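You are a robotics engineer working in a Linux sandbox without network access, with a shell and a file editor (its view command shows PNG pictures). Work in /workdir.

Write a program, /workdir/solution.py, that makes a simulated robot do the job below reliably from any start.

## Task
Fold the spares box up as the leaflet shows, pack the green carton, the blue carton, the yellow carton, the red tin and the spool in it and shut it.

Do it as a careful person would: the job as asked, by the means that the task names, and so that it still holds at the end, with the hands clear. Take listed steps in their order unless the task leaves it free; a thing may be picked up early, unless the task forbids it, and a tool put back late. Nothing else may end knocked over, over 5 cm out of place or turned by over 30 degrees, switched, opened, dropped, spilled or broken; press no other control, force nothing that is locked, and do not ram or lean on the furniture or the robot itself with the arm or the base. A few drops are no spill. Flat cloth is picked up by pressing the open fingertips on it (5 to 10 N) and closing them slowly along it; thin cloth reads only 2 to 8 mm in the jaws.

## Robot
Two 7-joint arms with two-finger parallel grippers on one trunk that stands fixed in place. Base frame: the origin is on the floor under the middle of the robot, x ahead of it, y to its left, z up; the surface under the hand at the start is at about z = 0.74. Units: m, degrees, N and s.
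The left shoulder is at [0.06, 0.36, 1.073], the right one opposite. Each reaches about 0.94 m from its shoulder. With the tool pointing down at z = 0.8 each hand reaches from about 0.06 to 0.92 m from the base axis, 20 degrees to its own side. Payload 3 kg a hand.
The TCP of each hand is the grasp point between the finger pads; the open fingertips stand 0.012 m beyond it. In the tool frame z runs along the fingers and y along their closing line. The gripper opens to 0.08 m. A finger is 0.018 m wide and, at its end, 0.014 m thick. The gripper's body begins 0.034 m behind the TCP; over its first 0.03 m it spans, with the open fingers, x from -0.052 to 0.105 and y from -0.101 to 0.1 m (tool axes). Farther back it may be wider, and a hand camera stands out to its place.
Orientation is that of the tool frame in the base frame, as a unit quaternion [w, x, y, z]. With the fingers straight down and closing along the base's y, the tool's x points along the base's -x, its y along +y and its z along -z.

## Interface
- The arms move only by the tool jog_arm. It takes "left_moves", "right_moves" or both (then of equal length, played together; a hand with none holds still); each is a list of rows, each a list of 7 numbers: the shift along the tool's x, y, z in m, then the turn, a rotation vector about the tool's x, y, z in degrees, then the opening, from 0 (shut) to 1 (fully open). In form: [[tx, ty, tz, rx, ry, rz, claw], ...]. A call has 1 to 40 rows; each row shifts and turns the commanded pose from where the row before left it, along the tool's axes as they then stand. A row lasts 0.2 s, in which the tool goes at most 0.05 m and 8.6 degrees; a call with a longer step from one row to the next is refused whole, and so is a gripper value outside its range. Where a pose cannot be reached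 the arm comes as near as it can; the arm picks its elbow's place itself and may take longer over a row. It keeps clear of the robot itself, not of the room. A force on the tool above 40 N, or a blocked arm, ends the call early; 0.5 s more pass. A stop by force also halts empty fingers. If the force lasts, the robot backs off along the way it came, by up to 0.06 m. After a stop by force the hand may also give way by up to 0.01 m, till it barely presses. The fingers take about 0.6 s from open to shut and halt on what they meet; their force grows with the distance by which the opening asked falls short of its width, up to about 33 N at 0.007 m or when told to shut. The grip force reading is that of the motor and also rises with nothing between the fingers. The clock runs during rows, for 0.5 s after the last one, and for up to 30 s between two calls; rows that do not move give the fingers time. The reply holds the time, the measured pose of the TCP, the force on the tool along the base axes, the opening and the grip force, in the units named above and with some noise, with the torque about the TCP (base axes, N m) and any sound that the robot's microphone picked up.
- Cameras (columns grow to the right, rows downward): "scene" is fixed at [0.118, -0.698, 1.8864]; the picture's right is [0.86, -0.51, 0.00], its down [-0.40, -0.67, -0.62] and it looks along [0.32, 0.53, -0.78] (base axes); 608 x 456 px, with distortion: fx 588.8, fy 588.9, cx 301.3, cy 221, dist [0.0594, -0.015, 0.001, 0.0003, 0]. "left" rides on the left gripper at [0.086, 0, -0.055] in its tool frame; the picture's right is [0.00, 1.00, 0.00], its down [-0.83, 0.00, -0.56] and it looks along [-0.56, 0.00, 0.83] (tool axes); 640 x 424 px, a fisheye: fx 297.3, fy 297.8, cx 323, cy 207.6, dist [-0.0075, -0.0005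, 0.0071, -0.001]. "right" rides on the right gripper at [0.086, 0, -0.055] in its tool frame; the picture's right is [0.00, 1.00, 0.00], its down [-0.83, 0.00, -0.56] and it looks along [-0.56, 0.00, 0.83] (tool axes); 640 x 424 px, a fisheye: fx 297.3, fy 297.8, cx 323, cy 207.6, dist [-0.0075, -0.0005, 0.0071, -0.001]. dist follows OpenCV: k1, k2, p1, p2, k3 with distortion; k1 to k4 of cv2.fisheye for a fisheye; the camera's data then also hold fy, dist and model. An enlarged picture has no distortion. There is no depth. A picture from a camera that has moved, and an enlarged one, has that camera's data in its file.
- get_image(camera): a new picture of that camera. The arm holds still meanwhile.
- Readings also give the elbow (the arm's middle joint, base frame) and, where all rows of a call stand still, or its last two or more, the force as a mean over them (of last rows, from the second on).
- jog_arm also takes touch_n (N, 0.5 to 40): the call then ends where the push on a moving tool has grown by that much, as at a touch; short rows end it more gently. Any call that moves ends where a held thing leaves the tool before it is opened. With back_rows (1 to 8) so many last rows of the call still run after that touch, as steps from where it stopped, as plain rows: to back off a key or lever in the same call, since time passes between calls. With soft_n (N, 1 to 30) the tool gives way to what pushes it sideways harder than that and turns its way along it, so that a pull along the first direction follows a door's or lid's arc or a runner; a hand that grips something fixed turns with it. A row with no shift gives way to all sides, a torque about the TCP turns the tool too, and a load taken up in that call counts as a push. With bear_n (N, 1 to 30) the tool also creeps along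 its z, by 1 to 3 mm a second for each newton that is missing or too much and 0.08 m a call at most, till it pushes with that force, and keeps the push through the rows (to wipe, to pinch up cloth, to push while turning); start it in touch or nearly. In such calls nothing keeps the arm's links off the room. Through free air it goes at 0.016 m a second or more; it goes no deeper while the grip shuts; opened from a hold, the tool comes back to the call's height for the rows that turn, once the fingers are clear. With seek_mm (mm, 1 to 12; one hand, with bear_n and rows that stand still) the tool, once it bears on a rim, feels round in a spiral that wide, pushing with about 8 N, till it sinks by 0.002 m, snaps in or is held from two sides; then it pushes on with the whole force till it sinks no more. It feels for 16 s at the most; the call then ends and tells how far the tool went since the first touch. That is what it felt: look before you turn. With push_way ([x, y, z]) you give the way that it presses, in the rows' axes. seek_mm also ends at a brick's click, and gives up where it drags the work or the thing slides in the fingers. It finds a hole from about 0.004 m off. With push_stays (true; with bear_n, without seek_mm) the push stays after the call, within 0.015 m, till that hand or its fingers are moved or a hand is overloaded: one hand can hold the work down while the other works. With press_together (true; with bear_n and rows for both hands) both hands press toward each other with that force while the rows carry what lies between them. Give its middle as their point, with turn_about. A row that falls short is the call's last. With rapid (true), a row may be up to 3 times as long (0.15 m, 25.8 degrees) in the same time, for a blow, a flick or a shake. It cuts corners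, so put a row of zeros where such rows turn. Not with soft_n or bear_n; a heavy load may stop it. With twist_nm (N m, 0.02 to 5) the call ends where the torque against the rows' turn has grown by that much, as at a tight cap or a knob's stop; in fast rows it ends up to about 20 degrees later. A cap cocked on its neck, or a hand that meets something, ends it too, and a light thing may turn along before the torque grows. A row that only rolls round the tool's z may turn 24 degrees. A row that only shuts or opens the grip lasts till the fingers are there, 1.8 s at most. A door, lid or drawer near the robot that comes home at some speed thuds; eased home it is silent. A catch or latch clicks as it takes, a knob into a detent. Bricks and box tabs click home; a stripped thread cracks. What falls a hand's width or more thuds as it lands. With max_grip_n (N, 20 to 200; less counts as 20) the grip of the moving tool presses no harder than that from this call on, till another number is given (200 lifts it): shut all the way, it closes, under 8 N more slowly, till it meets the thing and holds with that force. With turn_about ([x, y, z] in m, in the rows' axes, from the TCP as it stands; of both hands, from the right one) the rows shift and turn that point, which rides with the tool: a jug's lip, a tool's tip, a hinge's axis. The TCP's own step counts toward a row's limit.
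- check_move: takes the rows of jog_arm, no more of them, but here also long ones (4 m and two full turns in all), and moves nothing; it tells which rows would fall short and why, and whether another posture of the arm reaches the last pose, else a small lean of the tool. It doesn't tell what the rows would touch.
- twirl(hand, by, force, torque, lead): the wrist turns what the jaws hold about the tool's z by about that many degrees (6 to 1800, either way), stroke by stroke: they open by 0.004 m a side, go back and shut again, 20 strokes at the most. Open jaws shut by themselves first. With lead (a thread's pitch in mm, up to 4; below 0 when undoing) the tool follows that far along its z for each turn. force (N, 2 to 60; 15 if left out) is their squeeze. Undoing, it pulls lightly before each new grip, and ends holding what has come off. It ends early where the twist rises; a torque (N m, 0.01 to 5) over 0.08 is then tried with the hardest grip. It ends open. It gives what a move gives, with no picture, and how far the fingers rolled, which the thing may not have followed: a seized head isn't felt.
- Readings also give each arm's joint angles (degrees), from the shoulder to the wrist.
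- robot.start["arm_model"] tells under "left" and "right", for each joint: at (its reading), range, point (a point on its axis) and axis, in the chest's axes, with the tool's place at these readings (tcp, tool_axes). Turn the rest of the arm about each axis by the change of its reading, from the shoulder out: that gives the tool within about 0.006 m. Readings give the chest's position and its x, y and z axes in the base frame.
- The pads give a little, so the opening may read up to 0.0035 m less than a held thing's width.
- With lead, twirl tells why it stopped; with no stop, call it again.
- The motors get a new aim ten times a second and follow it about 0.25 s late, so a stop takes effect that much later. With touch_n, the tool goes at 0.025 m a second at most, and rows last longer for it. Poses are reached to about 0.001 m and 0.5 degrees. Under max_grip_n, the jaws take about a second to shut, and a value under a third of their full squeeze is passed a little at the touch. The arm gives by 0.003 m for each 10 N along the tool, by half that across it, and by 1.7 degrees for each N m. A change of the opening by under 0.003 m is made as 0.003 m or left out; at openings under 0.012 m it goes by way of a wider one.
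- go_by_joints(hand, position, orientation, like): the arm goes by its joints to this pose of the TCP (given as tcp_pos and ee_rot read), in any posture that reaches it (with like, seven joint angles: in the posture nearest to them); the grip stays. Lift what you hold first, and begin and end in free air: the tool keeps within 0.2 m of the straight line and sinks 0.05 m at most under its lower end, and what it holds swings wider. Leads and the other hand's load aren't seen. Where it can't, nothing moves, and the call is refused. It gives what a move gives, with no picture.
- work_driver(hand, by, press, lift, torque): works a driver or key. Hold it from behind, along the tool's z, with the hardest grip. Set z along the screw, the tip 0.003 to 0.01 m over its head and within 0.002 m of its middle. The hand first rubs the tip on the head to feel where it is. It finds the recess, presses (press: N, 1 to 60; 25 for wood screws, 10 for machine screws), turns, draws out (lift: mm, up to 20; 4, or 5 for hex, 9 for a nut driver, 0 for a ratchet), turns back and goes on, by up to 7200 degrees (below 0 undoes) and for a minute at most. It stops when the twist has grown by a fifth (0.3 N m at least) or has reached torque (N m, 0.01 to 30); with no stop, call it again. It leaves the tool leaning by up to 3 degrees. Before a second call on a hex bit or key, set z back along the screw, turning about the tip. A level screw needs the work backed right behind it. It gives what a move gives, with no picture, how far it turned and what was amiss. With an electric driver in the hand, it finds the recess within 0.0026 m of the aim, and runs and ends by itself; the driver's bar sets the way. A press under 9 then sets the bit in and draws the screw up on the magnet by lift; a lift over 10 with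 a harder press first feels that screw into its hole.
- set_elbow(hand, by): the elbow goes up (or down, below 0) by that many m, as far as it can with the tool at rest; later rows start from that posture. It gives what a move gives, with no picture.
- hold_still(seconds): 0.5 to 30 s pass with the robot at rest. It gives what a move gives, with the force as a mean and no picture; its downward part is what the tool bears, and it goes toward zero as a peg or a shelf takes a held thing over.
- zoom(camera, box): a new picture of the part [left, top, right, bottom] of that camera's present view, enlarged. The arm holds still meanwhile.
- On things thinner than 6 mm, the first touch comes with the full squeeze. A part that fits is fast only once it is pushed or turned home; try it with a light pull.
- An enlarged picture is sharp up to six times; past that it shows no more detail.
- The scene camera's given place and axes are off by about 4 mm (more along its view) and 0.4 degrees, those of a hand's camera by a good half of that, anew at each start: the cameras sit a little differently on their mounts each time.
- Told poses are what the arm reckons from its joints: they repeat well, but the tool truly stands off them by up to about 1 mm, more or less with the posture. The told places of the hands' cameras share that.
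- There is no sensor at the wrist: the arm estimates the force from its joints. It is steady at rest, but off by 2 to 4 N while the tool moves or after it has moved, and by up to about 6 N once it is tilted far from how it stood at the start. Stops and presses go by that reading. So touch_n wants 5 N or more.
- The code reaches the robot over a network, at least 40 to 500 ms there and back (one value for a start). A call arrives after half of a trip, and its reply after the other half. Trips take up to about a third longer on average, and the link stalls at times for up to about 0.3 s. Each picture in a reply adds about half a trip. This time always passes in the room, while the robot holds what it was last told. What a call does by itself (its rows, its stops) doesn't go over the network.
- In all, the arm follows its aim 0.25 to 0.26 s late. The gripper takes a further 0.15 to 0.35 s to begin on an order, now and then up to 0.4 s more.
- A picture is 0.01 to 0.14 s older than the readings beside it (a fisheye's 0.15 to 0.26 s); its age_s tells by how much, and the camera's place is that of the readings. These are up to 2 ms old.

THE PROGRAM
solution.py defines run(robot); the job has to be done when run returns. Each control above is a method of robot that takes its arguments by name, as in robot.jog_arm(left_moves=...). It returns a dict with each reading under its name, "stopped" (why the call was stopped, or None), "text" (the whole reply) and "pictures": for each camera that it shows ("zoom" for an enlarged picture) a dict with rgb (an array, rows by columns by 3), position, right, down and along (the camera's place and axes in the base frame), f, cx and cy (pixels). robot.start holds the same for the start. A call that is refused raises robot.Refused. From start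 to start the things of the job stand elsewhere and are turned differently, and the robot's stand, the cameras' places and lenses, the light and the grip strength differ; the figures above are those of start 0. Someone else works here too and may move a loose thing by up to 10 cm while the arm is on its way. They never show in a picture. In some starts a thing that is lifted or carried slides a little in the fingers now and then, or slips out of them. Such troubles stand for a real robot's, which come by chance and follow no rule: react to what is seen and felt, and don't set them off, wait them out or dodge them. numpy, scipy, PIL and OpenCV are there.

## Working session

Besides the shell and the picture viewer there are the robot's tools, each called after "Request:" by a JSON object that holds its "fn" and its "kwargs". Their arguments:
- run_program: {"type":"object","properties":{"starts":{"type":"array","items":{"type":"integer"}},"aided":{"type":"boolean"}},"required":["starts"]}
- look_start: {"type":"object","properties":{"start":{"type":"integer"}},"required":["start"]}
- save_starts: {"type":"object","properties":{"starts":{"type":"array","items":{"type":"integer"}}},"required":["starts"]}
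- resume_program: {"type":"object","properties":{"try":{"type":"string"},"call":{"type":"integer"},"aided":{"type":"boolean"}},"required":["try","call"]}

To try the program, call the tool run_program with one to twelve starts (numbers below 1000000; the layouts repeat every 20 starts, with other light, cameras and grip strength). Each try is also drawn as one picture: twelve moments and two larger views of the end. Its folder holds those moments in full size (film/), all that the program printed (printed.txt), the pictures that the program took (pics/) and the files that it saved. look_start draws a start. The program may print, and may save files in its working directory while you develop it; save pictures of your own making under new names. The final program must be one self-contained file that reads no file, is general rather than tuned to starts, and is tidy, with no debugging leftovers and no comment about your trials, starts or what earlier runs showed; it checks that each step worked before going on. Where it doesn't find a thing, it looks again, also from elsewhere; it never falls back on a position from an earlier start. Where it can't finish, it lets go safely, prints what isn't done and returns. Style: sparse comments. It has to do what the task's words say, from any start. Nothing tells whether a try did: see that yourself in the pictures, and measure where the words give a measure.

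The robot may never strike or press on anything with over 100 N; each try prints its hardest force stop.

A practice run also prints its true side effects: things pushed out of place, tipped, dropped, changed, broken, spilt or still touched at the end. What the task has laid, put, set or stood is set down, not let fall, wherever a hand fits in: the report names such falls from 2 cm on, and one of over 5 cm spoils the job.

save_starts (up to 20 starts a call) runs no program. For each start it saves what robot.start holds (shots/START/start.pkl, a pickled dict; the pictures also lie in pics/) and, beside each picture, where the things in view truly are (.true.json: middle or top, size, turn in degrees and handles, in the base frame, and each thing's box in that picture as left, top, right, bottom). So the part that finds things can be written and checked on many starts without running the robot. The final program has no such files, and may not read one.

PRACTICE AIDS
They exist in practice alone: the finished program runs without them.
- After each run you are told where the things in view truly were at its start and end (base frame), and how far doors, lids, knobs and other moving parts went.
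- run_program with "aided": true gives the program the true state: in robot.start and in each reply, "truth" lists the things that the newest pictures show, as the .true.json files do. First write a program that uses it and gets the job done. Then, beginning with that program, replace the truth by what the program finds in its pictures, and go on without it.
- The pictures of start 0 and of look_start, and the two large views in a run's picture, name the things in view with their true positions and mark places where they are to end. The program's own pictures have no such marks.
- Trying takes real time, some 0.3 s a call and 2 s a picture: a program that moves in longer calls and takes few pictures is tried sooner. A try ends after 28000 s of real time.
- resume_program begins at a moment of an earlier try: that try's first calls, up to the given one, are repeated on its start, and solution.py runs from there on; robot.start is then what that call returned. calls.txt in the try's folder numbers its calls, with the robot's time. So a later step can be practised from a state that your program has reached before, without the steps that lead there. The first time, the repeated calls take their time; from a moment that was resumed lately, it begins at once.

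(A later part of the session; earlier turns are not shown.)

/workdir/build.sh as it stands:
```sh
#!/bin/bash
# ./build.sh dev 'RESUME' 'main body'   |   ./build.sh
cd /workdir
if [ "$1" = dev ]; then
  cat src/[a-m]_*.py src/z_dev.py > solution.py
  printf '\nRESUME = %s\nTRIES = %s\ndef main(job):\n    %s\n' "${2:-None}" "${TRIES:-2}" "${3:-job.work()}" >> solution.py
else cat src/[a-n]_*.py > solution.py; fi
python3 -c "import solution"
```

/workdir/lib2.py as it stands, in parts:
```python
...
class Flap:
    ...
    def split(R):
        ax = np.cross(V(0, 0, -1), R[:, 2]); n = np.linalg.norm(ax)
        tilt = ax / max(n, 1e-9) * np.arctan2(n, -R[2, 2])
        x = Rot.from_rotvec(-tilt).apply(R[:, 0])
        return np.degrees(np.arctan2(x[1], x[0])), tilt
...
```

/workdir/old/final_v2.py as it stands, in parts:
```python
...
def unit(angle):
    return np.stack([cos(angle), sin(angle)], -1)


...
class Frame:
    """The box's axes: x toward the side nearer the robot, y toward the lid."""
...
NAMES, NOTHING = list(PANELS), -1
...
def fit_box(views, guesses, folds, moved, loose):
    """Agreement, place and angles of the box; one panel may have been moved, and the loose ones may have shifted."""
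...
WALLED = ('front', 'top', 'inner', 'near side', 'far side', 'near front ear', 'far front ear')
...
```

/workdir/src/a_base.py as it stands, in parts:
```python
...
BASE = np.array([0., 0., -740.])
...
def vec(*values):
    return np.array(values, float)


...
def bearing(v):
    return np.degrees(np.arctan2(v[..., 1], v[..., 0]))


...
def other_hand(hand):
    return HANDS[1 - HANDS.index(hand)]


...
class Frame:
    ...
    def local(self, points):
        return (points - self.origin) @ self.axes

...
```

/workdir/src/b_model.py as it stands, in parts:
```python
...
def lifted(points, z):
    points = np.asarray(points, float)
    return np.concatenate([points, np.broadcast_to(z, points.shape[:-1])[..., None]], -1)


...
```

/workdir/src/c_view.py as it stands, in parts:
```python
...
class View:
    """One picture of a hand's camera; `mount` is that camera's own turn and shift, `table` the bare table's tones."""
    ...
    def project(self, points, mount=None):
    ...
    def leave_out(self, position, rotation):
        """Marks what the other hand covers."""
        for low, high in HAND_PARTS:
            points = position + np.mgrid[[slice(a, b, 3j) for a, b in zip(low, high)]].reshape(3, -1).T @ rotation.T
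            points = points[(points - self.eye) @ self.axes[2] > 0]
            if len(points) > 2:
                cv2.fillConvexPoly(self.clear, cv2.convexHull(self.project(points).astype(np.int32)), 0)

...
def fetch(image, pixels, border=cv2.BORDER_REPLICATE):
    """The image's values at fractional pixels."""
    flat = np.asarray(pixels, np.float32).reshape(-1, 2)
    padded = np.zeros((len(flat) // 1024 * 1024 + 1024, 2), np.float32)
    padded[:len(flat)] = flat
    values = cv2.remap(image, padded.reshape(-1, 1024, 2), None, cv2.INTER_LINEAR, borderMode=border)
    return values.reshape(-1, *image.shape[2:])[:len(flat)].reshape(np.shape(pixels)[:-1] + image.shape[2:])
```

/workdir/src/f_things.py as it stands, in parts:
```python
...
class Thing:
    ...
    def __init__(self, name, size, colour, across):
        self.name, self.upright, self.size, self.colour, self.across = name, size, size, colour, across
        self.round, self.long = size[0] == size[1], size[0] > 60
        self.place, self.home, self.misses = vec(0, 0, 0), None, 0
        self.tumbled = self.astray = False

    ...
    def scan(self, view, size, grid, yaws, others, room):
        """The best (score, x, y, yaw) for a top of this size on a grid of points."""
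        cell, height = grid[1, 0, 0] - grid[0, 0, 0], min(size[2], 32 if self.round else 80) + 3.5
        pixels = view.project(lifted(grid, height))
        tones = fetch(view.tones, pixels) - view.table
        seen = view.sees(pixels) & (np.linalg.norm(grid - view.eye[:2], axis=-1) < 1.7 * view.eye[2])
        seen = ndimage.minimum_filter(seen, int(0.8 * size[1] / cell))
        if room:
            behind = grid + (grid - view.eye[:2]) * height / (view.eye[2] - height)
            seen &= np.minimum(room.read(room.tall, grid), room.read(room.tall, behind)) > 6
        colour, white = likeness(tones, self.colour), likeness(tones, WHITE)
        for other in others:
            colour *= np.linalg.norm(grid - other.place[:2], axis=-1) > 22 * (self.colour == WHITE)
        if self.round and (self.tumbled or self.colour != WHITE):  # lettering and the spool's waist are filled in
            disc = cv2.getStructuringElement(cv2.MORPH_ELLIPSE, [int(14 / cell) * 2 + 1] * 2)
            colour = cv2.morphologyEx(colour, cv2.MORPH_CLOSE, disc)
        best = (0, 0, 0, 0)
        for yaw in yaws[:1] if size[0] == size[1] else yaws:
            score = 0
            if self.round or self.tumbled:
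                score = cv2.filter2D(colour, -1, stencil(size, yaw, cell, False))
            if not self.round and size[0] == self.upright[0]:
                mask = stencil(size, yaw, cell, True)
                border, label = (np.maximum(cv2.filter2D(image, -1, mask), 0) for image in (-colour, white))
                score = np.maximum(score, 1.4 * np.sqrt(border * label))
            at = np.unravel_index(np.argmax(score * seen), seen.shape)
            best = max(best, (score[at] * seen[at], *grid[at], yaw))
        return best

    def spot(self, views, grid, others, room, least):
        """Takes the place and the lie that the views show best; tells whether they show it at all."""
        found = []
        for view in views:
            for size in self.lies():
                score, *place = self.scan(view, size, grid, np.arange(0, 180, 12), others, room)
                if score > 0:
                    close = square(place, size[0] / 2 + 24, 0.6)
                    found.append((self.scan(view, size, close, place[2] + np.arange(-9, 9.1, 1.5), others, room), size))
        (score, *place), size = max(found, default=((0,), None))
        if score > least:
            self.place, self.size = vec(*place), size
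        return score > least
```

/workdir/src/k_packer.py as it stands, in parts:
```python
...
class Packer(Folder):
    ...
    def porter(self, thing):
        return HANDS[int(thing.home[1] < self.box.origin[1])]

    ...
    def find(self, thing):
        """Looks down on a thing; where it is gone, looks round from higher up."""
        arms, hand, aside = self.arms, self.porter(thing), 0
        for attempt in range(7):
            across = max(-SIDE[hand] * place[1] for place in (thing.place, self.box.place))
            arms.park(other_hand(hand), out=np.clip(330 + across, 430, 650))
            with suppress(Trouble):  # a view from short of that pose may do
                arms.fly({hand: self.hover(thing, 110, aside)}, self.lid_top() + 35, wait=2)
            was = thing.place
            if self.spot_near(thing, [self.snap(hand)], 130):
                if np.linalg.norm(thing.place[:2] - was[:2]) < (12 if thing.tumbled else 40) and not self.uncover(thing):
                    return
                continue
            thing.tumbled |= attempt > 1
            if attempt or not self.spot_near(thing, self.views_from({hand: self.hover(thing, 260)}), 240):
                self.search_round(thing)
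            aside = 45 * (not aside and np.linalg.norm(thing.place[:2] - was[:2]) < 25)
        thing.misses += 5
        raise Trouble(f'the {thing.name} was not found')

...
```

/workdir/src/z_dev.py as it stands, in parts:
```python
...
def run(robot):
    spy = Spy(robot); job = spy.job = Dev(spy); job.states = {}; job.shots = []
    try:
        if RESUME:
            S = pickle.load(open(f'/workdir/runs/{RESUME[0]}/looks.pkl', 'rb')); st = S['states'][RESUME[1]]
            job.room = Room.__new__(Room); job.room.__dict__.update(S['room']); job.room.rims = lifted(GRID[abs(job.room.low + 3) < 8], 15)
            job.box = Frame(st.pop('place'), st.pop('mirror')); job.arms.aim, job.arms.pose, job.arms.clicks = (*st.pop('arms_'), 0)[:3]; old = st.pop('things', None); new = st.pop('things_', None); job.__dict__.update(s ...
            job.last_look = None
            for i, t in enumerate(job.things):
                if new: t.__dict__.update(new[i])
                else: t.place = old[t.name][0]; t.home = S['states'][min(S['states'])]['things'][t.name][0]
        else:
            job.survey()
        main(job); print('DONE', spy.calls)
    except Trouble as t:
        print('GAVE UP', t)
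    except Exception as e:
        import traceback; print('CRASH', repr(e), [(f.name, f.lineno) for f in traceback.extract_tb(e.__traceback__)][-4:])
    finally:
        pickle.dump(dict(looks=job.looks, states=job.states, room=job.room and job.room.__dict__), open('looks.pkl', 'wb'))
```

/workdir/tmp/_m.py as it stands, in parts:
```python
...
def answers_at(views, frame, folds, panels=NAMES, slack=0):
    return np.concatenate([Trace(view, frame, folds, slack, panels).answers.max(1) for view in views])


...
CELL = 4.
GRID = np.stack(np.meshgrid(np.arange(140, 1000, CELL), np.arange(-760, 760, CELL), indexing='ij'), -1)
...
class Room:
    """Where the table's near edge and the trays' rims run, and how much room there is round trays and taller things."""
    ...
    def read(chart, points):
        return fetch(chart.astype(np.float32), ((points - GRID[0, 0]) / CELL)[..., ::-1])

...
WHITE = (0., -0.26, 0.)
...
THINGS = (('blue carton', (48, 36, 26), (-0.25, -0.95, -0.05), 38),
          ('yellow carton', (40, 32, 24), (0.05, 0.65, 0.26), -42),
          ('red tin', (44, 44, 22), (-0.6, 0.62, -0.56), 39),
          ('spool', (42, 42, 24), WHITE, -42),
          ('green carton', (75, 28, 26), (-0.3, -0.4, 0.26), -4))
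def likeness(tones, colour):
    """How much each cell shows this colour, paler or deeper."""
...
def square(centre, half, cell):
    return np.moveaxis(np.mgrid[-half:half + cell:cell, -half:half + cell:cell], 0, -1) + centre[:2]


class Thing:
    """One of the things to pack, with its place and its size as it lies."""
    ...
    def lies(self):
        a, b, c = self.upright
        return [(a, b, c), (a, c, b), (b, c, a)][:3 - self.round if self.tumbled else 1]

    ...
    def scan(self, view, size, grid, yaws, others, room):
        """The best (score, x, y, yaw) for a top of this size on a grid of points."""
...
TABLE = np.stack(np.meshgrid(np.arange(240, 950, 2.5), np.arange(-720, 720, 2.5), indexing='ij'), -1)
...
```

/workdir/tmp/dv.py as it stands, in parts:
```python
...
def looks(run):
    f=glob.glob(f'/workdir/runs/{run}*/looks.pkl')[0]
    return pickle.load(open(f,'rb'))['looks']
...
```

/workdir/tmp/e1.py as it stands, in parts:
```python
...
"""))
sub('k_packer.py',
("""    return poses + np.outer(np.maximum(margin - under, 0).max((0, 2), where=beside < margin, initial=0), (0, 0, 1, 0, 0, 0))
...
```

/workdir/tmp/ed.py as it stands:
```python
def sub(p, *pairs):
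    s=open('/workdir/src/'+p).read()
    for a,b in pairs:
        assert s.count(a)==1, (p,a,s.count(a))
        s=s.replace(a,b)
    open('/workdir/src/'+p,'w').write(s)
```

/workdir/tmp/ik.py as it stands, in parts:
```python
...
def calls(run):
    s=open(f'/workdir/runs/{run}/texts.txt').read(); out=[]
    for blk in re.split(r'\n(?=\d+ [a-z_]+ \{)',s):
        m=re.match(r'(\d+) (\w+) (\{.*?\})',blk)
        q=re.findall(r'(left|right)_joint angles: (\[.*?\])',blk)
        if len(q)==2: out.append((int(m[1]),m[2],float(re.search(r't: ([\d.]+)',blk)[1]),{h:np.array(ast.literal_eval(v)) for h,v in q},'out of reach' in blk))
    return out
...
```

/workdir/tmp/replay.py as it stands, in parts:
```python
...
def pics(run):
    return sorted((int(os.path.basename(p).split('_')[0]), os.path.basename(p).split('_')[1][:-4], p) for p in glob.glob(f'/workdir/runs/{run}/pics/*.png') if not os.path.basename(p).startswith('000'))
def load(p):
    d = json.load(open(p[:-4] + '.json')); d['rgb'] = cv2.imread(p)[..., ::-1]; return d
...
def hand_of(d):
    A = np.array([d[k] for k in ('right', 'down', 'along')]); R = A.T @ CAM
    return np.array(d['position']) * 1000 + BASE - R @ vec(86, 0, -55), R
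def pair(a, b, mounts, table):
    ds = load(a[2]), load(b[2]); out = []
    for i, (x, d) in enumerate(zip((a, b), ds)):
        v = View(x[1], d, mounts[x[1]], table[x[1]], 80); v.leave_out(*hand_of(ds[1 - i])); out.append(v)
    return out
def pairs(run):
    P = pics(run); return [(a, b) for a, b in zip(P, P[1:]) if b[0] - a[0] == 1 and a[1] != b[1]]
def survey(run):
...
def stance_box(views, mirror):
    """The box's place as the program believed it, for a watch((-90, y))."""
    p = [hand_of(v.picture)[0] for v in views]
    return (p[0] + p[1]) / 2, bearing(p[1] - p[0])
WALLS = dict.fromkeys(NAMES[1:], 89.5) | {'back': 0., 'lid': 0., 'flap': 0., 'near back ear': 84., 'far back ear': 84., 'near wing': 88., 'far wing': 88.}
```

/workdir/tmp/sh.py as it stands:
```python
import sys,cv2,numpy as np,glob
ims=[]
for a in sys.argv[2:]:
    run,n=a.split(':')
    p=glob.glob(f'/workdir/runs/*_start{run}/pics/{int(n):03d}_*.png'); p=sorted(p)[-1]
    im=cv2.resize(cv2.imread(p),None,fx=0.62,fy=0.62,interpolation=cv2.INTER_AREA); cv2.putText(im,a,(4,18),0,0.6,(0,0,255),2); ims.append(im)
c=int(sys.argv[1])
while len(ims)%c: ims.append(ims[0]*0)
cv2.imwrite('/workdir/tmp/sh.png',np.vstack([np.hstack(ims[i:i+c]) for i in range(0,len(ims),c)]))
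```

```bash
cd /workdir && sed -n '/def wing_finger/,$p' src/j_folder.py; cat > tmp/f2.py <<'E'
import pickle,glob,collections,sys
sys.path.insert(0,'/workdir')
c=collections.Counter()
for f in sorted(glob.glob('/workdir/runs/*/looks.pkl')):
    try: L=pickle.load(open(f,'rb'))['looks']
    except Exception as e: continue
    for l in L:
        if l['tag'][0]=='look' and l.get('folds') and l['folds']['flap']>20 and l['folds']['back']<10: c[(l['tag'][1],l['tag'][2])]+=1
print(c)
E
python3 tmp/f2.py; du -sh runs; df -h /workdir | tail -1
```

```text
    def wing_finger(self, name, hold_x):
        role = FRONT if name == 'near wing' else LID
        watch = self.finger(role, 180 * role, 188, 28).pose(125, 150)
        self.hold(1 - role, (-hold_x * cos(180 * role), 188, CARD), 180 - 180 * role, 20, 26, 28, watch)
        return role, self.finger(role, 180 * role, 188, 28)

    def raise_wing(self, name):
        role, finger = self.wing_finger(name, 50)
        finger.go([(130, 45)])
        finger.turn_up(WING_X, 34.3, self.folds[name], 126)
        self.let_go(1 - role)

    def crease_wing(self, name):
        other = 'near wing' if name == 'far wing' else 'far wing'
        role, finger = self.wing_finger(name, 82 if self.folds[other] < 10 else 66)
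        finger.flatten(WING_X, 34.3, self.folds[name], 170)
        self.let_go(1 - role)

    def raise_flap(self):
        """Folds the flap only part way: sprung against the front wall it keeps the lid shut."""
        self.hold(FRONT, (0, 150, CARD), -90, 25, 26, other=self.finger(LID, 90).pose(280, 140, 12))
        finger = self.finger(LID, 90)
        finger.go([(283, 45)])
        finger.turn_up(FLAP_Y, 34, self.folds['flap'], 117, ((45, 110), (0, 25)))
        self.let_go(FRONT)

    def lift_lid(self):
        """Draws the lid up straight by its flap, so that the back wall's crease gives before the lid's own."""
        arms, hand, start = self.arms, self.hand(LID), vec(self.folds['back'], self.folds['lid'])

        def at(share, gap=0, up=9):
            back, lid = start + share * ((68, start[1] / 3) - start)
            y, z = (WALL_Y, 1.5) + 43 * unit(back) + 128 * unit(back + lid)
            return self.box.pose((0, y, z + up), 180, 0, gap)

        arms.go(hand, at(0, 60, 80), at(0, 60), step=20)
        with suppress(Trouble):  # the pinch may jolt the holding hand
            arms.grip(hand, 0)
        arms.press(self.hand(FRONT), 24)
        with suppress(Trouble):
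            arms.go(hand, *map(at, np.linspace(0.1, 1, 10)), step=8, wait=5)
        with suppress(Slip):
            arms.go(hand, *map(at, np.linspace(0.8, 0.45, 4)), step=15)
        arms.grip(hand, OPEN)
        arms.go(hand, arms.shifted(hand, 70))

    def raise_lid(self):
        self.hold(FRONT, (0, -35, CARD), -90, 18, 8, other=self.finger(LID, 90).pose(280, 190))
        self.lift_lid()
        finger = self.finger(LID, 90)
        finger.go([(290, 150, 10)])
        finger.go([(280, 50, 22), (275, 10, 22)], wait=2)
        arc = [(*(WALL_Y, 1.5) + (171 - np.interp(a, (10, 40, 90), (3, 9, 16))) * unit(a)
                + np.interp(a, (6, 20, 68), (8, 12, 2)) * unit(a - 90), 22)
               for a in (6, 10, 14, 18, 22, 26, 32, 38, 44, 50, 58, 66, 74, 82, 90, 96, 102)]
        finger.go(arc[:-3], step=20)
        with suppress(Trouble):  # the other arm may be in the way of the last stretch
            finger.go(arc[-3:], step=20, wait=5)
        finger.go([(100, 160, 22), (160, 135, 22), (220, 105, 22), (265, 105, 22), (265, 190, 10)], step=25)
        self.let_go(FRONT)

    def lid_point(self, back, lid):
        """Where a finger pushes the lid from behind."""
        radius = np.interp(back + lid, (50, 94, 108, 150), (122, 112, 104, 62))
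        clear = 1.5 + np.interp(back + lid, (20, 68), (12, 0))
        return (*(WALL_Y, 0.5) + 43 * unit(back) + radius * unit(back + lid) + clear * unit(back + lid - 90), 22)

    def shut_lid(self):
        """Swings the lid over and tucks it in; the pushing finger leaves the way it came, in case the lid follows."""
        arms, pusher, guide = self.arms, self.finger(LID, 90), self.finger(FRONT, -90)
        back, lid = self.folds['back'], self.folds['lid']
        if back + lid > 135:
            arms.fly({guide.hand: guide.pose(120, 110, 20), pusher.hand: pusher.pose(60, 170, 22)})
            self.tuck_flap()
            return pusher.go([(60, 170, 22), (200, 190, 10)], step=15)
        self.hold(FRONT, (0, -66, 46), -90, 45, 24, other=pusher.pose(250, 200))
        totals = np.linspace(back + lid - 6, 135, 9)
        backs = np.minimum(back + 0.85 * (totals - back - lid), 89)
        arc = list(map(self.lid_point, backs, totals - backs))
        x, z, lean = arc[0]
        pusher.go([(x + 45, 190, lean), (x + 45, z, lean)])
        try:
            pusher.go(arc, step=15)
            arms.release(guide.hand, 20)
            guide.go([(88, 68, 35), (120, 110, 20)])
            self.tuck_flap()
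        finally:
            _, y, z = self.box.local(arms.position(pusher.hand))
            pusher.go([point for point in arc[::-1] if point[0] > y or point[1] > z] + [(x + 45, 170, lean)], step=12)

    def tuck_flap(self):
        """Leads the flap behind the front wall, deeper if it lands on it, and presses the lid home."""
        arms, hand = self.arms, self.hand(LID)
        if self.finger(LID, 90).go([self.lid_point(89, 56), self.lid_point(89, 66)], touch_n=22):
            raise Trouble('a wing caught on a side')
        self.folds.update(back=89, lid=65)
        self.move_box(self.confirm(self.hand(FRONT), 14, ('front', 'near side', 'far side')))
        guide, ready = self.finger(FRONT, -90), arms.pose[hand]
        guide.go([(105, 68, 8), (92, 68, 8)])
        for reach in (57.5, 54.5, 51.5):
            guide.go([(70, 57, 8), (reach, 49, 8)], step=4, wait=1)
            arms.go(hand, arms.shifted(hand, -22), step=3, wait=1, touch_n=28)
            guide.go([(63, 49, 8)], step=0.7, wait=1)
            if arms.position(hand)[2] < 66:
                break
            arms.go(hand, ready, step=3)
        else:
            raise Trouble('the flap did not go in')
        guide.go([(90, 54, 8), (170, 120, 8)])
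        arms.go(hand, arms.shifted(hand, -3), step=3, wait=1)
        arms.go(hand, arms.shifted(hand, 20), step=3)
        self.folds.update(back=88, lid=93, flap=87)
6.7G	runs
/dev/vda        252G  8.3G   73G  11% /Traceback (most recent call last):
  File "/workdir/tmp/f2.py", line 8, in <module>
    if l['tag'][0]=='look' and l.get('folds') and l['folds']['flap']>20 and l['folds']['back']<10: c[(l['tag'][1],l['tag'][2])]+=1
                                                                                                                  ~~~~~~~~^^^
IndexError: tuple index out of range
```

```bash
cd /workdir && ls runs/107_start142/pics | grep png | sort -n | awk -F_ '$1>600' | head -60 | sed 's/.png//' | tr '\n' ' '; python3 - <<'E'
import sys; sys.path.insert(0,'/workdir/tmp')
from replay import *
s=survey('107_start142'); print(s['place'], s['things'])
for n,h,p in [x for x in pics('107_start142') if x[0]>630][:40]:
    d=load(p); t,R=hand_of(d); print(n,h,t.round(),(np.array(d['position'])*1000+BASE).round(),round(bearing(R[:,0])),end=' | ')
E
```

```text
603_left 604_right 613_right 633_left 634_right 637_left 638_right 650_left 658_left 669_left 670_right 683_left 691_left 701_left 702_right 712_right 720_right 728_left 729_right 737_right 757_left 758_right 766_right 769_right 777_left 778_right 784_left 785_right 795_right 803_right 811_left 812_right 818_left 819_right 827_right 838_right 847_left 848_right 854_left 855_right 864_right 874_right 883_left 884_right 890_left 891_right 901_right 912_right 921_left 922_right 928_left 929_right 938_right 946_right 955_left 956_right 962_left 963_right 971_right 982_right [485.58989942 152.64916755 174.10387278] [array([439.4, 443.7,  87. ]), array([513.5, 437.9,  85.5]), array([ 413.3, -312.9,   -9. ]), array([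 431.3, -215. ,   -9. ]), array([359.1, 448.4,  87. ])]
633 left [516. 203. 252.] [552. 282. 307.] 65 | 634 right [412. -22. 251.] [ 376. -100.  306.] -115 | 637 left [525. 219. 252.] [562. 297. 307.] 65 | 638 right [420.  -7. 251.] [384. -85. 306.] -115 | 650 left [508. 443. 110.] [439. 443. 186.] -180 | 658 left [451. 152.  79.] [488. 230. 133.] 65 | 669 left [525. 220. 252.] [561. 299. 307.] 65 | 670 right [420.  -5. 252.] [384. -84. 307.] -115 | 683 left [582. 437. 109.] [513. 437. 185.] -180 | 691 left [523. 117.  78.] [559. 195. 133.] 65 | 701 left [527. 219. 252.] [563. 296. 307.] 65 | 702 right [421.  -4. 250.] [385. -82. 305.] -115 | 712 right [ 473. -279.  109.] [ 413. -314.  184.] -150 | 720 right [479. 213.  77.] [443. 134. 132.] -115 | 728 left [524. 219. 252.] [560. 297. 306.] 65 | 729 right [420.  -6. 251.] [383. -84. 306.] -115 | 737 right [ 480. -166.  108.] [ 431. -215.  184.] -135 | 757 left [525. 219. 252.] [562. 297. 307.] 65 | 758 right [420.  -6. 251.] [383. -84. 305.] -115 | 766 right [573. -99. 119.] [ 506. -117.  194.] -165 | 769 right [524. -51. 259.] [ 507. -118.  334.] -105 | 777 left [540. 259. 339.] [456. 274. 394.] 170 | 778 right [ 541. -260.  339.] [ 456. -276.  394.] -170 | 784 left [371. 189. 381.] [284. 190. 435.] 180 | 785 right [ 370. -190.  379.] [ 284. -190.  434.] -180 | 795 right [381. -93. 211.] [ 344. -171.  266.] -115 | 803 right [ 763. -110.  108.] [ 832. -110.  184.] 0 | 811 left [540. 259. 340.] [455. 274. 395.] 170 | 812 right [ 540. -261.  340.] [ 455. -276.  394.] -170 | 818 left [370. 189. 380.] [284. 189. 435.] 180 | 819 right [ 371. -190.  379.] [ 284. -190.  434.] -180 | 827 right [380. -92. 210.] [ 343. -170.  266.] -115 | 838 right [ 811. -107.  116.] [ 880. -107.  192.] 0 | 847 left [540. 260. 340.] [455. 275. 394.]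 170 | 848 right [ 540. -260.  339.] [ 455. -275.  394.] -170 | 854 left [370. 190. 380.] [284. 189. 435.] -180 | 855 right [ 370. -191.  379.] [ 284. -191.  434.] 180 | 864 right [380. -92. 211.] [ 344. -170.  266.] -115 | 874 right [ 767. -113.  108.] [ 836. -112.  183.] 0 | 883 left [540. 259. 340.] [455. 273. 395.] 170 | 
```

```bash
cd /workdir && python3 tmp/sh.py 4 142:737 142:757 142:758 142:766 142:769 142:777 142:778 142:784 142:785 142:795 142:803 142:838
```

```text
(no output)
```

View /workdir/tmp/sh.png

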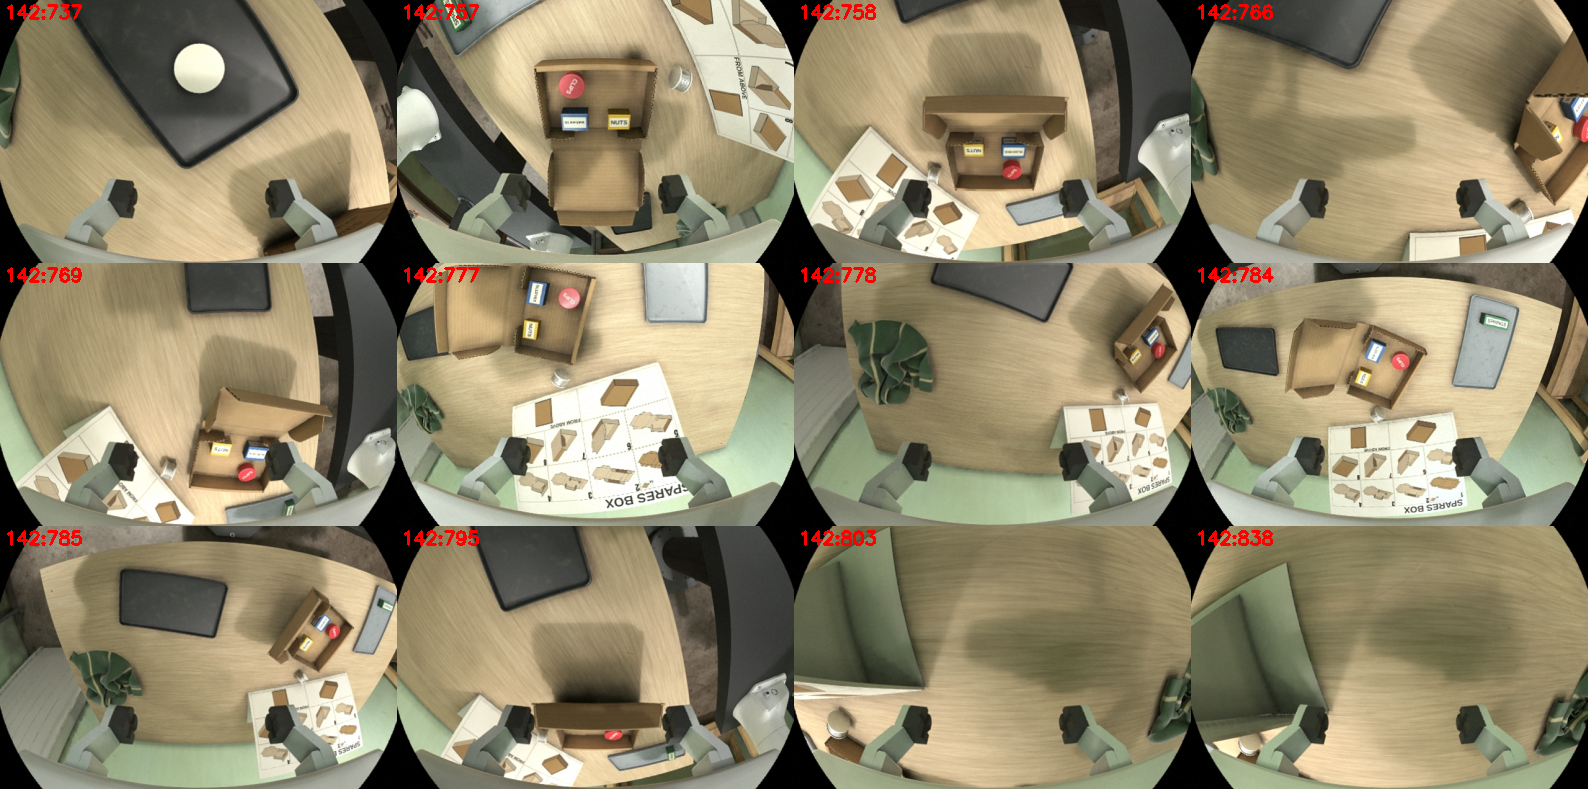

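```bash
cd /workdir && cat > tmp/f3.py <<'E'
from replay import *
run='107_start142'; s=survey(run); room=Room.__new__(Room); room.__dict__.update(s['room'])
things=[Thing(*d) for d in THINGS]
for t,p in zip(things,[(452,153,-25),(524,118,-25),(479,214,0),(654,152,0),(359,450,86)]): t.place=vec(*p)
sp=things[3]; sp.tumbled=True; others=[t for t in things if t is not sp]
P={n:(h,p) for n,h,p in pics(run)}
print('tall at true',room.read(room.tall,vec(654,152)), 'false', room.read(room.tall,vec(832,-110)))
tiles=[]
for n in (757,758,769,777,778,784,785):
    h,p=P[n]; v=View(h,load(p),s['mounts'][h],s['table'][h],80)
    for size in sp.lies():
        print(n,size,'all',np.round(sp.scan(v,size,TABLE,np.arange(0,180,12),others,room),2),'near',np.round(sp.scan(v,size,square((654,152),50,2),np.arange(0,180,12),others,room),2),'noroom',np.round(sp.scan(v,size,square((654,152),50,2),np.arange(0,180,12),others,None),2))
    g=square((654,152),60,0.6); px=v.project(lifted(g,35)); rgb=fetch(np.ascontiguousarray(v.picture['rgb']),px); lk=likeness(fetch(v.tones,px)-v.table,WHITE)
    tiles.append(np.vstack([rgb[...,::-1],np.repeat((np.clip(lk,0,1)*255).astype(np.uint8)[...,None],3,2)]))
top=np.hstack(tiles)
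m=np.dstack([(room.tall<0)*255,(room.tall<6)*128,(room.low<0)*255]).astype(np.uint8); c=np.round((vec(654,152)-GRID[0,0])/CELL).astype(int); cv2.circle(m,(int(c[1]),int(c[0])),5,(0,255,0),1); c=np.round((vec(832,-110)-GRID[0,0])/CELL).astype(int); cv2.circle(m,(int(c[1]),int(c[0])),5,(0,255,255),1)
m=cv2.resize(m,None,fx=2,fy=2,interpolation=0); pad=np.zeros((m.shape[0],top.shape[1],3),np.uint8); pad[:,:m.shape[1]]=m
cv2.imwrite('/workdir/tmp/o.png',np.vstack([top,pad]))
E
cd tmp && python3 f3.py
```

```text
tall at true 39.238373 false 98.0208
757 (42, 42, 24) all [ 4.200e-01  8.575e+02 -1.050e+02  0.000e+00] near [3.90e-01 6.58e+02 1.50e+02 0.00e+00] noroom [3.90e-01 6.58e+02 1.50e+02 0.00e+00]
757 (42, 24, 42) all [ 5.300e-01  8.650e+02 -1.125e+02  1.320e+02] near [4.00e-01 6.54e+02 1.54e+02 9.60e+01] noroom [4.40e-01 7.04e+02 1.02e+02 9.60e+01]
758 (42, 42, 24) all [1.50e-01 5.35e+02 3.55e+02 0.00e+00] near [2.00e-02 6.32e+02 2.02e+02 0.00e+00] noroom [2.00e-02 6.32e+02 2.02e+02 0.00e+00]
758 (42, 24, 42) all [2.600e-01 6.525e+02 3.475e+02 4.800e+01] near [3.00e-02 6.30e+02 1.94e+02 8.40e+01] noroom [2.50e-01 6.64e+02 2.02e+02 9.60e+01]
769 (42, 42, 24) all [3.900e-01 6.550e+02 1.575e+02 0.000e+00] near [3.90e-01 6.56e+02 1.56e+02 0.00e+00] noroom [3.90e-01 6.56e+02 1.56e+02 0.00e+00]
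769 (42, 24, 42) all [4.8e-01 6.5e+02 1.5e+02 6.0e+01] near [4.6e-01 6.5e+02 1.5e+02 6.0e+01] noroom [4.6e-01 6.5e+02 1.5e+02 6.0e+01]
777 (42, 42, 24) all [3.500e-01 6.575e+02 1.500e+02 0.000e+00] near [3.40e-01 6.58e+02 1.50e+02 0.00e+00] noroom [3.40e-01 6.58e+02 1.50e+02 0.00e+00]
777 (42, 24, 42) all [ 5.100e-01  8.325e+02 -1.075e+02  1.320e+02] near [3.50e-01 6.54e+02 1.54e+02 9.60e+01] noroom [3.50e-01 6.54e+02 1.54e+02 9.60e+01]
778 (42, 42, 24) all [3.400e-01 6.550e+02 1.575e+02 0.000e+00] near [3.40e-01 6.56e+02 1.58e+02 0.00e+00] noroom [3.40e-01 6.56e+02 1.58e+02 0.00e+00]
778 (42, 24, 42) all [4.1e-01 6.5e+02 1.5e+02 6.0e+01] near [4.00e-01 6.48e+02 1.48e+02 6.00e+01] noroom [4.00e-01 6.48e+02 1.48e+02 6.00e+01]
784 (42, 42, 24) all [3.000e-01 6.625e+02 1.500e+02 0.000e+00] near [3.00e-01 6.64e+02 1.48e+02 0.00e+00] noroom [3.00e-01 6.64e+02 1.48e+02 0.00e+00]
784 (42, 24, 42) all [ 4.100e-01  7.725e+02 -1.575e+02  1.440e+02] near [3.30e-01 6.56e+02 1.50e+02 4.80e+01] noroom [3.30e-01 6.56e+02 1.50e+02 4.80e+01]
785 (42, 42, 24) all [3.500e-01 6.575e+02 1.525e+02 0.000e+00] near [3.50e-01 6.58e+02 1.52e+02 0.00e+00] noroom [3.50e-01 6.58e+02 1.52e+02 0.00e+00]
785 (42, 24, 42) all [3.800e-01 6.475e+02 1.475e+02 4.800e+01] near [3.90e-01 6.48e+02 1.48e+02 4.80e+01] noroom [3.90e-01 6.48e+02 1.48e+02 4.80e+01]
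```

View /workdir/tmp/o.png

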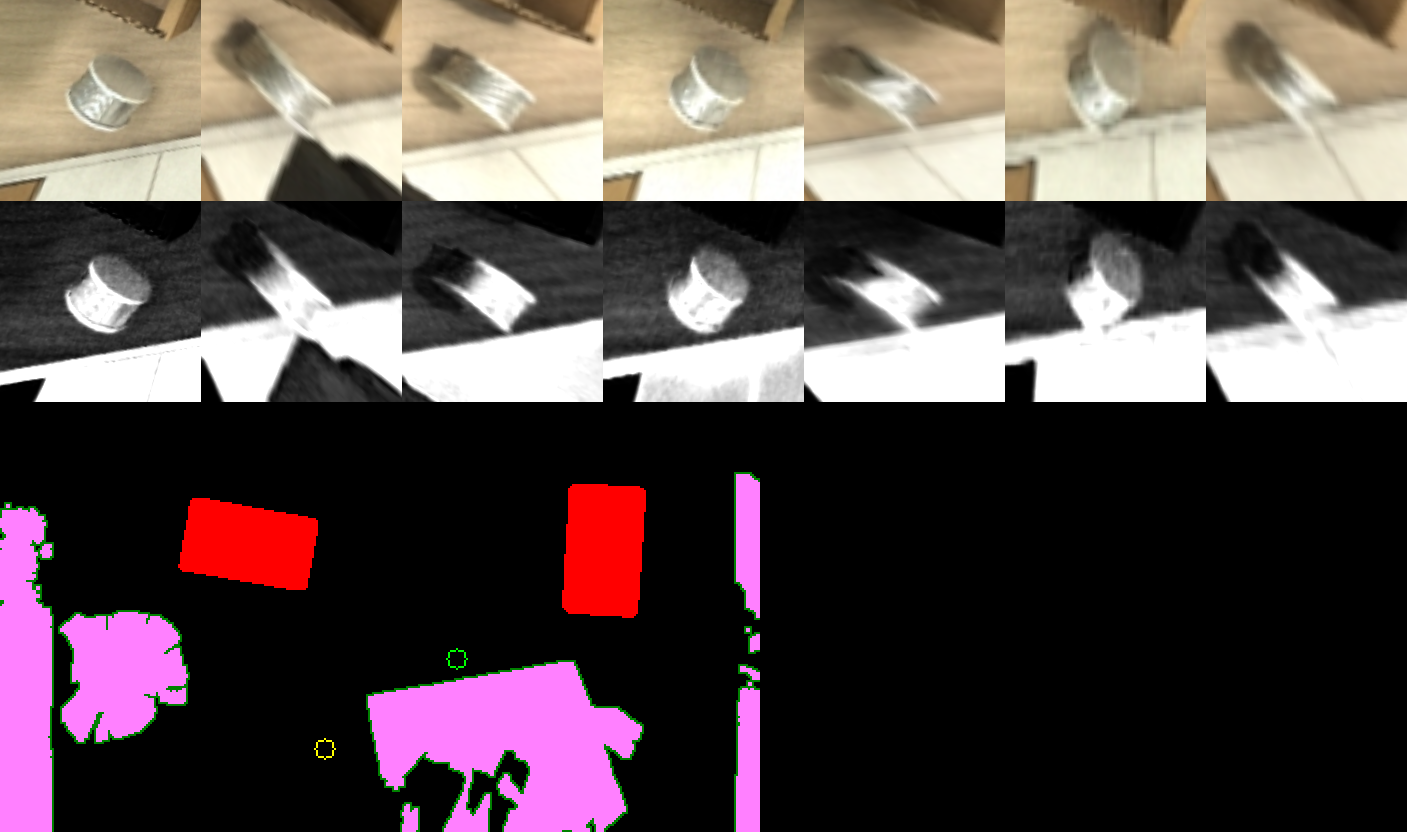

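```bash
cd /workdir
cat > tmp/mkstate.py <<'E'
from replay import *
def calls_of(run):
    C=[int(l.split()[0]) for l in open(f'/workdir/runs/{run}/calls.txt') if 'get_image' in l]
    return dict(zip([p[0] for p in pics(run)],C))
def make(run,pic,y,folds,places=None,**extra):
    s=survey(run); a,b=[p for p in pairs(run) if p[0][0]==pic][0]; call=calls_of(run)[b[0]]
    views=pair(a,b,s['mounts'],s['table']); m,h=stance_box(views,1)
    loose=[n for n in NAMES[1:] if n not in WALLED]
    fit,box,f=fit_box(views,[Frame((*(m[:2]-y*unit(h)),h-90),s['mirror'])],folds,None,loose)
    things=[Thing(*d) for d in THINGS]
    for t,p in zip(things,s['things']): t.place=t.home=p
    for i,d in (places or {}).items(): things[i].__dict__.update(d)
    path=f'/workdir/runs/{run}/looks.pkl'
    P=pickle.load(open(path,'rb')) if os.path.exists(path) else dict(looks=[],states={},room=s['room'])
    P['states'][call]=dict(mounts=s['mounts'],table=s['table'],folds=f,loose=loose,seated=True,place=box.place,mirror=box.mirror,things_=[t.__dict__ for t in things],**extra)
    pickle.dump(P,open(path,'wb')); print(run,call,round(fit,2),box.place.round(1),{k:round(v) for k,v in f.items() if k not in WALLED})
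if __name__=='__main__':
    make('107_start121',534,120,WALLS)
    make('107_start142',757,70,WALLS|dict(back=40.,lid=2.,flap=50.),{0:dict(place=vec(452,153,-25)),1:dict(place=vec(524,118,-25)),2:dict(place=vec(479,214,0)),3:dict(place=vec(506,-117,0),tumbled=True,astray=True,misses=1,home=vec(431.3,-215,45))})
E
cd tmp && python3 mkstate.py && cd .. && cat tmp/ed.py && python3 - <<'E'
import sys; sys.path.insert(0,'/workdir/tmp')
from ed import sub
sub('z_dev.py' if False else 'z_dev.py',("(*st.pop('arms_'), 0)[:3]","(*st.pop('arms_', (job.arms.aim, job.arms.pose)), 0)[:3]"))
E
```

```text
107_start121 484 0.52 [ 673.9    4.4 -213.8] {'back': 0, 'lid': 0, 'flap': 0, 'near back ear': 84, 'near wing': 89, 'far back ear': 83, 'far wing': 87}
107_start142 700 0.51 [ 502.6  170.9 -205. ] {'back': 40, 'lid': 2, 'flap': 49, 'near back ear': 86, 'near wing': 87, 'far back ear': 82, 'far wing': 88}
def sub(p, *pairs):
    s=open('/workdir/src/'+p).read()
    for a,b in pairs:
        assert s.count(a)==1, (p,a,s.count(a))
        s=s.replace(a,b)
    open('/workdir/src/'+p,'w').write(s)
```

```bash
cd /workdir && python3 - <<'E'
import sys; sys.path.insert(0,'/workdir/tmp')
from ed import sub
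sub('f_things.py',
("        self.place, self.home, self.misses = vec(0, 0, 0), None, 0\n","        self.place, self.home, self.misses, self.ruled_out = vec(0, 0, 0), None, 0, []\n"),
("        colour, white = likeness(tones, self.colour), likeness(tones, WHITE)\n","        for place in self.ruled_out:\n            seen &= np.linalg.norm(grid - place[:2], axis=-1) > 40\n        colour, white = likeness(tones, self.colour), likeness(tones, WHITE)\n"),
('''        """Takes the place and the lie that the views show best; tells whether they show it at all."""
        found = []
        for view in views:
            for size in self.lies():
                score, *place = self.scan(view, size, grid, np.arange(0, 180, 12), others, room)
                if score > 0:
                    close = square(place, size[0] / 2 + 24, 0.6)
                    found.append((self.scan(view, size, close, place[2] + np.arange(-9, 9.1, 1.5), others, room), size))
        (score, *place), size = max(found, default=((0,), None))
        if score > least:
            self.place, self.size = vec(*place), size
        return score > least
''','''        """Takes the place and the lie that the views show best and agree on; tells whether they show it at all."""
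        found = []
        for view in views:
            for size in self.lies():
                score, *place = self.scan(view, size, grid, np.arange(0, 180, 12), others, room)
                if score > 0:
                    close = square(place, size[0] / 2 + 24, 0.6)
                    score, *place = self.scan(view, size, close, place[2] + np.arange(-9, 9.1, 1.5), others, room)
                if score > least:
                    found.append((score, vec(*place), size, view))

        def backing(candidate):
            score, place, _, view = candidate
            near = [(s, v) for s, p, _, v in found if v is not view and np.linalg.norm(p[:2] - place[:2]) < 25]
            return score + sum({v: s for s, v in sorted(near, key=lambda pair: pair[0])}.values()) / 2

        if found:
            _, self.place, self.size, _ = max(found, key=backing)
        return bool(found)
'''))
sub('k_packer.py',
('''        arms, hand, aside = self.arms, self.porter(thing), 0
''','''        arms, hand, aside, thing.ruled_out = self.arms, self.porter(thing), 0, []
'''),
('''            thing.tumbled |= attempt > 1
''','''            thing.tumbled |= attempt > 1
            thing.ruled_out += [was] * bool(aside)
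'''))
E
sed -n '/def find/,/def holds/p' src/k_packer.py
./build.sh dev "('107_start121',484)" "S=((0,200),(0,235,160),(-90,120)); [job.look(s,'flap') for s in S]; job.raise_flap(); [(job.folds.update(flap=0.), job.look(s,'flap')) for s in S]"
```

```text
    def find(self, thing):
        """Looks down on a thing; where it is gone, looks round from higher up."""
        arms, hand, aside, thing.ruled_out = self.arms, self.porter(thing), 0, []
        for attempt in range(7):
            across = max(-SIDE[hand] * place[1] for place in (thing.place, self.box.place))
            arms.park(other_hand(hand), out=np.clip(330 + across, 430, 650))
            with suppress(Trouble):  # a view from short of that pose may do
                arms.fly({hand: self.hover(thing, 110, aside)}, self.lid_top() + 35, wait=2)
            was = thing.place
            if self.spot_near(thing, [self.snap(hand)], 130):
                if np.linalg.norm(thing.place[:2] - was[:2]) < (12 if thing.tumbled else 40) and not self.uncover(thing):
                    return
                continue
            thing.tumbled |= attempt > 1
            thing.ruled_out += [was] * bool(aside)
            if attempt or not self.spot_near(thing, self.views_from({hand: self.hover(thing, 260)}), 240):
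                self.search_round(thing)
            aside = 45 * (not aside and np.linalg.norm(thing.place[:2] - was[:2]) < 25)
        thing.misses += 5
        raise Trouble(f'the {thing.name} was not found')

    def holds(self, hand):
```

Request:
{"fn": "resume_program", "kwargs": {"try": "107_start121", "call": 484, "aided": true}}

```text
start 121: the program ran to its end; ended at 927 s after 70 calls; force stops 1, the hardest at 40 N; side effects: none; picture: runs/108_start121/film.png
truly, at the start (base frame, m): spares box middle [0.69, -0.07, 0.741], turned -178.0 degrees; green carton middle [0.586, 0.39, 0.757], turned 21.0 degrees; spares box inside top [0.69, -0.072, 0.743], turned -178.0 degrees; blue carton middle [0.615, 0.315, 0.757], turned 21.0 degrees; yellow carton middle [0.642, 0.245, 0.756], turned 21.0 degrees; red tin middle [0.635, -0.52, 0.755], turned -149.0 degrees; spool middle [0.583, -0.434, 0.756], turned -149.0 degrees; spares box right lid wing middle [0.594, -0.254, 0.741], turned to 0.0 degrees (shut 90.0, open 0.0); spares box lid middle [0.697, -0.247, 0.741], turned to -0.0 degrees (shut 90.0, open 0.0); spares box right back ear middle [0.581, -0.165, 0.741], turned to 0.0 degrees (shut 90.0, open 0.0); grey spares tray middle [0.613, 0.32, 0.747], turned 21.0 degrees; spares box lid flap middle [0.7, -0.328, 0.741], turned to 0.0 degrees (shut 90.0, open 0.0); spares box back wall middle [0.693, -0.161, 0.741], turned to -0.0 degrees (shut 90.0, open 0.0); spares box right side middle [0.577, -0.075, 0.741], turned to 0.0 degrees (shut 90.0, open 0.0); spares box left lid wing middle [0.8, -0.245, 0.741], turned to 0.0 degrees (shut 90.0, open 0.0); black spares tray middle [0.609, -0.477, 0.747], turned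 -149.0 degrees
truly, at the end (base frame, m): spares box middle [0.675, 0.006, 0.742], turned 146.0 degrees; green carton middle [0.586, 0.39, 0.757], turned 21.0 degrees; spares box inside top [0.674, 0.004, 0.743], turned 146.0 degrees; blue carton middle [0.615, 0.315, 0.757], turned 21.0 degrees; yellow carton middle [0.642, 0.245, 0.756], turned 21.0 degrees; red tin middle [0.631, -0.52, 0.755], turned -146.0 degrees; spool middle [0.577, -0.437, 0.756], turned -147.0 degrees; spares box wall top middle [0.711, 0.06, 0.785], turned to 86.2 degrees (shut 90.0, open 0.0); spares box inner wall middle [0.709, 0.057, 0.764], turned to 92.8 degrees (shut 90.0, open 0.0); spares box lid flap middle [0.535, -0.203, 0.755], turned to 51.6 degrees (shut 90.0, open 0.0); spares box front wall middle [0.713, 0.063, 0.763], turned to 89.3 degrees (shut 90.0, open 0.0); spares box left side middle [0.751, -0.046, 0.763], turned to 88.9 degrees (shut 90.0, open 0.0); spares box right side middle [0.598, 0.057, 0.763], turned to 88.9 degrees (shut 90.0, open 0.0); spares box left back ear middle [0.693, -0.089, 0.763], turned to 83.3 degrees (shut 90.0, open 0.0); spares box right back ear middle [0.58, -0.013, 0.763], turned to 84.2 degrees (shut 90.0, open 0.0); spares box lid middle [0.576, -0.141, 0.741], turned to 0.0 degrees (shut 90.0, open 0.0)
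truly, parts that move: spares box right lid wing turns from 90 (shut) to 0 (open) degrees: 0 at the start, 0 to 167 on the way, 89.5 at the end; spares box lid turns from 90 (shut) to 0 (open) degrees: -0 at the start, -0.3 to 0.2 on the way, 0 at the end; spares box right back ear turns from 90 (shut) to 0 (open) degrees: 0 at the start, -32.6 to 158.5 on the way, 84.2 at the end; spares box lid flap turns from 90 (shut) to 0 (open) degrees: 0 at the start, 0 to 105.2 on the way, 51.6 at the end; spares box back wall turns from 90 (shut) to 0 (open) degrees: -0 at the start, -0.3 to 0.1 on the way, -0 at the end; spares box right side turns from 90 (shut) to 0 (open) degrees: 0 at the start, 0 to 147.8 on the way, 88.9 at the end; spares box left lid wing turns from 90 (shut) to 0 (open) degrees: 0 at the start, 0 to 163.4 on the way, 87.6 at the end; spares box inner wall turns from 90 (shut) to 0 (open) degrees: -0 at the start, -0 to 109.2 on the way, 92.8 at the end
554 look 2 fit 0.52 fla=35 err [-0.5 -1.4 -0.1] ['fla=35/52']
DONE 554
```

```bash
cd /workdir && grep '#' runs/108_start121/trace.txt; cat > tmp/f4.py <<'E'
from replay import *
L=pickle.load(open(f'/workdir/runs/{sys.argv[1]}/looks.pkl','rb'))['looks']
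for l in L:
    if l['tag'][0]!='look': continue
    views=[]
    for h,p in l['pics']:
        v=View(h,p,l['mounts'][h],l['table'][h],80); v.leave_out(*l['hands'][other_hand(h)][:2]); views.append(v)
    box=Frame(l['got'][0],l['mirror']); folds=l['got'][1]
    print(l['tag'],round(l['folds']['flap']),round(folds['flap']))
    for v in views: print('  ',v.hand,box.local(v.eye).round(),' '.join(f"{x}:{np.sum(answers_at([v],box,{**folds,'flap':x},['flap'],1)-0.2):.0f}" for x in range(0,100,6)))
E
cd tmp; python3 f4.py 108_start121; ls ../runs/108_start121/pics/*.png | xargs -n1 basename | tr '\n' ' '
```

```text
   # look 2 fit 0.54  err [ 0.6 -2.2  0.3] []
   # look 2 fit 0.54  err [ 0.7 -2.2  0.3] []
   # look 2 fit 0.52  err [ 0.  -0.4  0.2] []
   # confirm 0.49 [ 0.2 -0.6  0. ]
   # look 2 fit 0.51 fla=46 err [ 0.6 -2.8 -0.2] []
   # look 2 fit 0.51 fla=46 err [ 0.6 -2.8 -0.1] []
   # look 2 fit 0.52 fla=35 err [-0.5 -1.4 -0.1] ['fla=35/52']
('look', (0, 200), 'flap') 0 2
   left [211. 199. 267.] 0:15 6:13 12:3 18:2 24:2 30:1 36:-4 42:-4 48:-8 54:-9 60:-11 66:-13 72:-12 78:-13 84:-13 90:-14 96:-11
   right [-209.  199.  265.] 0:19 6:20 12:10 18:8 24:7 30:5 36:-7 42:-6 48:-10 54:-10 60:-14 66:-14 72:-16 78:-15 84:-16 90:-15 96:-12
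('look', (0, 235, 160), 'flap') 0 2
   left [210. 236. 228.] 0:13 6:10 12:2 18:1 24:-2 30:-3 36:-4 42:-8 48:-7 54:-6 60:-13 66:-13 72:-14 78:-14 84:-13 90:-12 96:-15
   right [-211.  235.  225.] 0:20 6:21 12:9 18:8 24:4 30:-9 36:-3 42:-3 48:-14 54:-10 60:-14 66:-14 72:-14 78:-16 84:-16 90:-13 96:-12
('look', (-90, 120), 'flap') 0 0
   left [ -2. -89. 266.] 0:14 6:10 12:-1 18:-1 24:-2 30:-2 36:-3 42:-3 48:-15 54:-15 60:-16 66:-16 72:-17 78:-16 84:-16 90:-16 96:-16
   right [ -3. 332. 266.] 0:22 6:10 12:-1 18:1 24:1 30:-4 36:1 42:-3 48:-8 54:-9 60:-13 66:-14 72:-10 78:-11 84:-12 90:-13 96:-12
('look', (0, 200), 'flap') 52 46
   left [210. 202. 267.] 0:10 6:8 12:-0 18:1 24:1 30:2 36:-4 42:11 48:18 54:-9 60:1 66:-5 72:-5 78:-7 84:-7 90:-5 96:-4
   right [-211.  199.  265.] 0:8 6:8 12:-2 18:-1 24:-0 30:1 36:-5 42:-0 48:16 54:6 60:5 66:3 72:-2 78:-4 84:-5 90:-7 96:-3
('look', (0, 235, 160), 'flap') 52 46
   left [210. 235. 227.] 0:13 6:14 12:5 18:4 24:3 30:-3 36:-5 42:10 48:16 54:-10 60:-0 66:-5 72:-8 78:-8 84:-4 90:-5 96:-13
   right [-211.  237.  225.] 0:11 6:11 12:1 18:1 24:-4 30:-8 36:-4 42:-2 48:16 54:3 60:3 66:-1 72:-3 78:-4 84:-5 90:-4 96:-10
('look', (-90, 120), 'flap') 52 35
   left [ -2. -90. 266.] 0:11 6:11 12:0 18:6 24:10 30:11 36:10 42:10 48:8 54:8 60:7 66:6 72:5 78:4 84:4 90:2 96:-1
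   right [ -3. 332. 265.] 0:14 6:2 12:-10 18:-11 24:-11 30:-8 36:-10 42:3 48:3 54:-25 60:-10 66:-10 72:-7 78:-8 84:-10 90:-12 96:-11
536_right.png 541_left.png 542_right.png 546_left.png 547_right.png 554_left.png 555_right.png 565_right.png 593_left.png 594_right.png 597_left.png 598_right.png 607_left.png 608_right.png 
```

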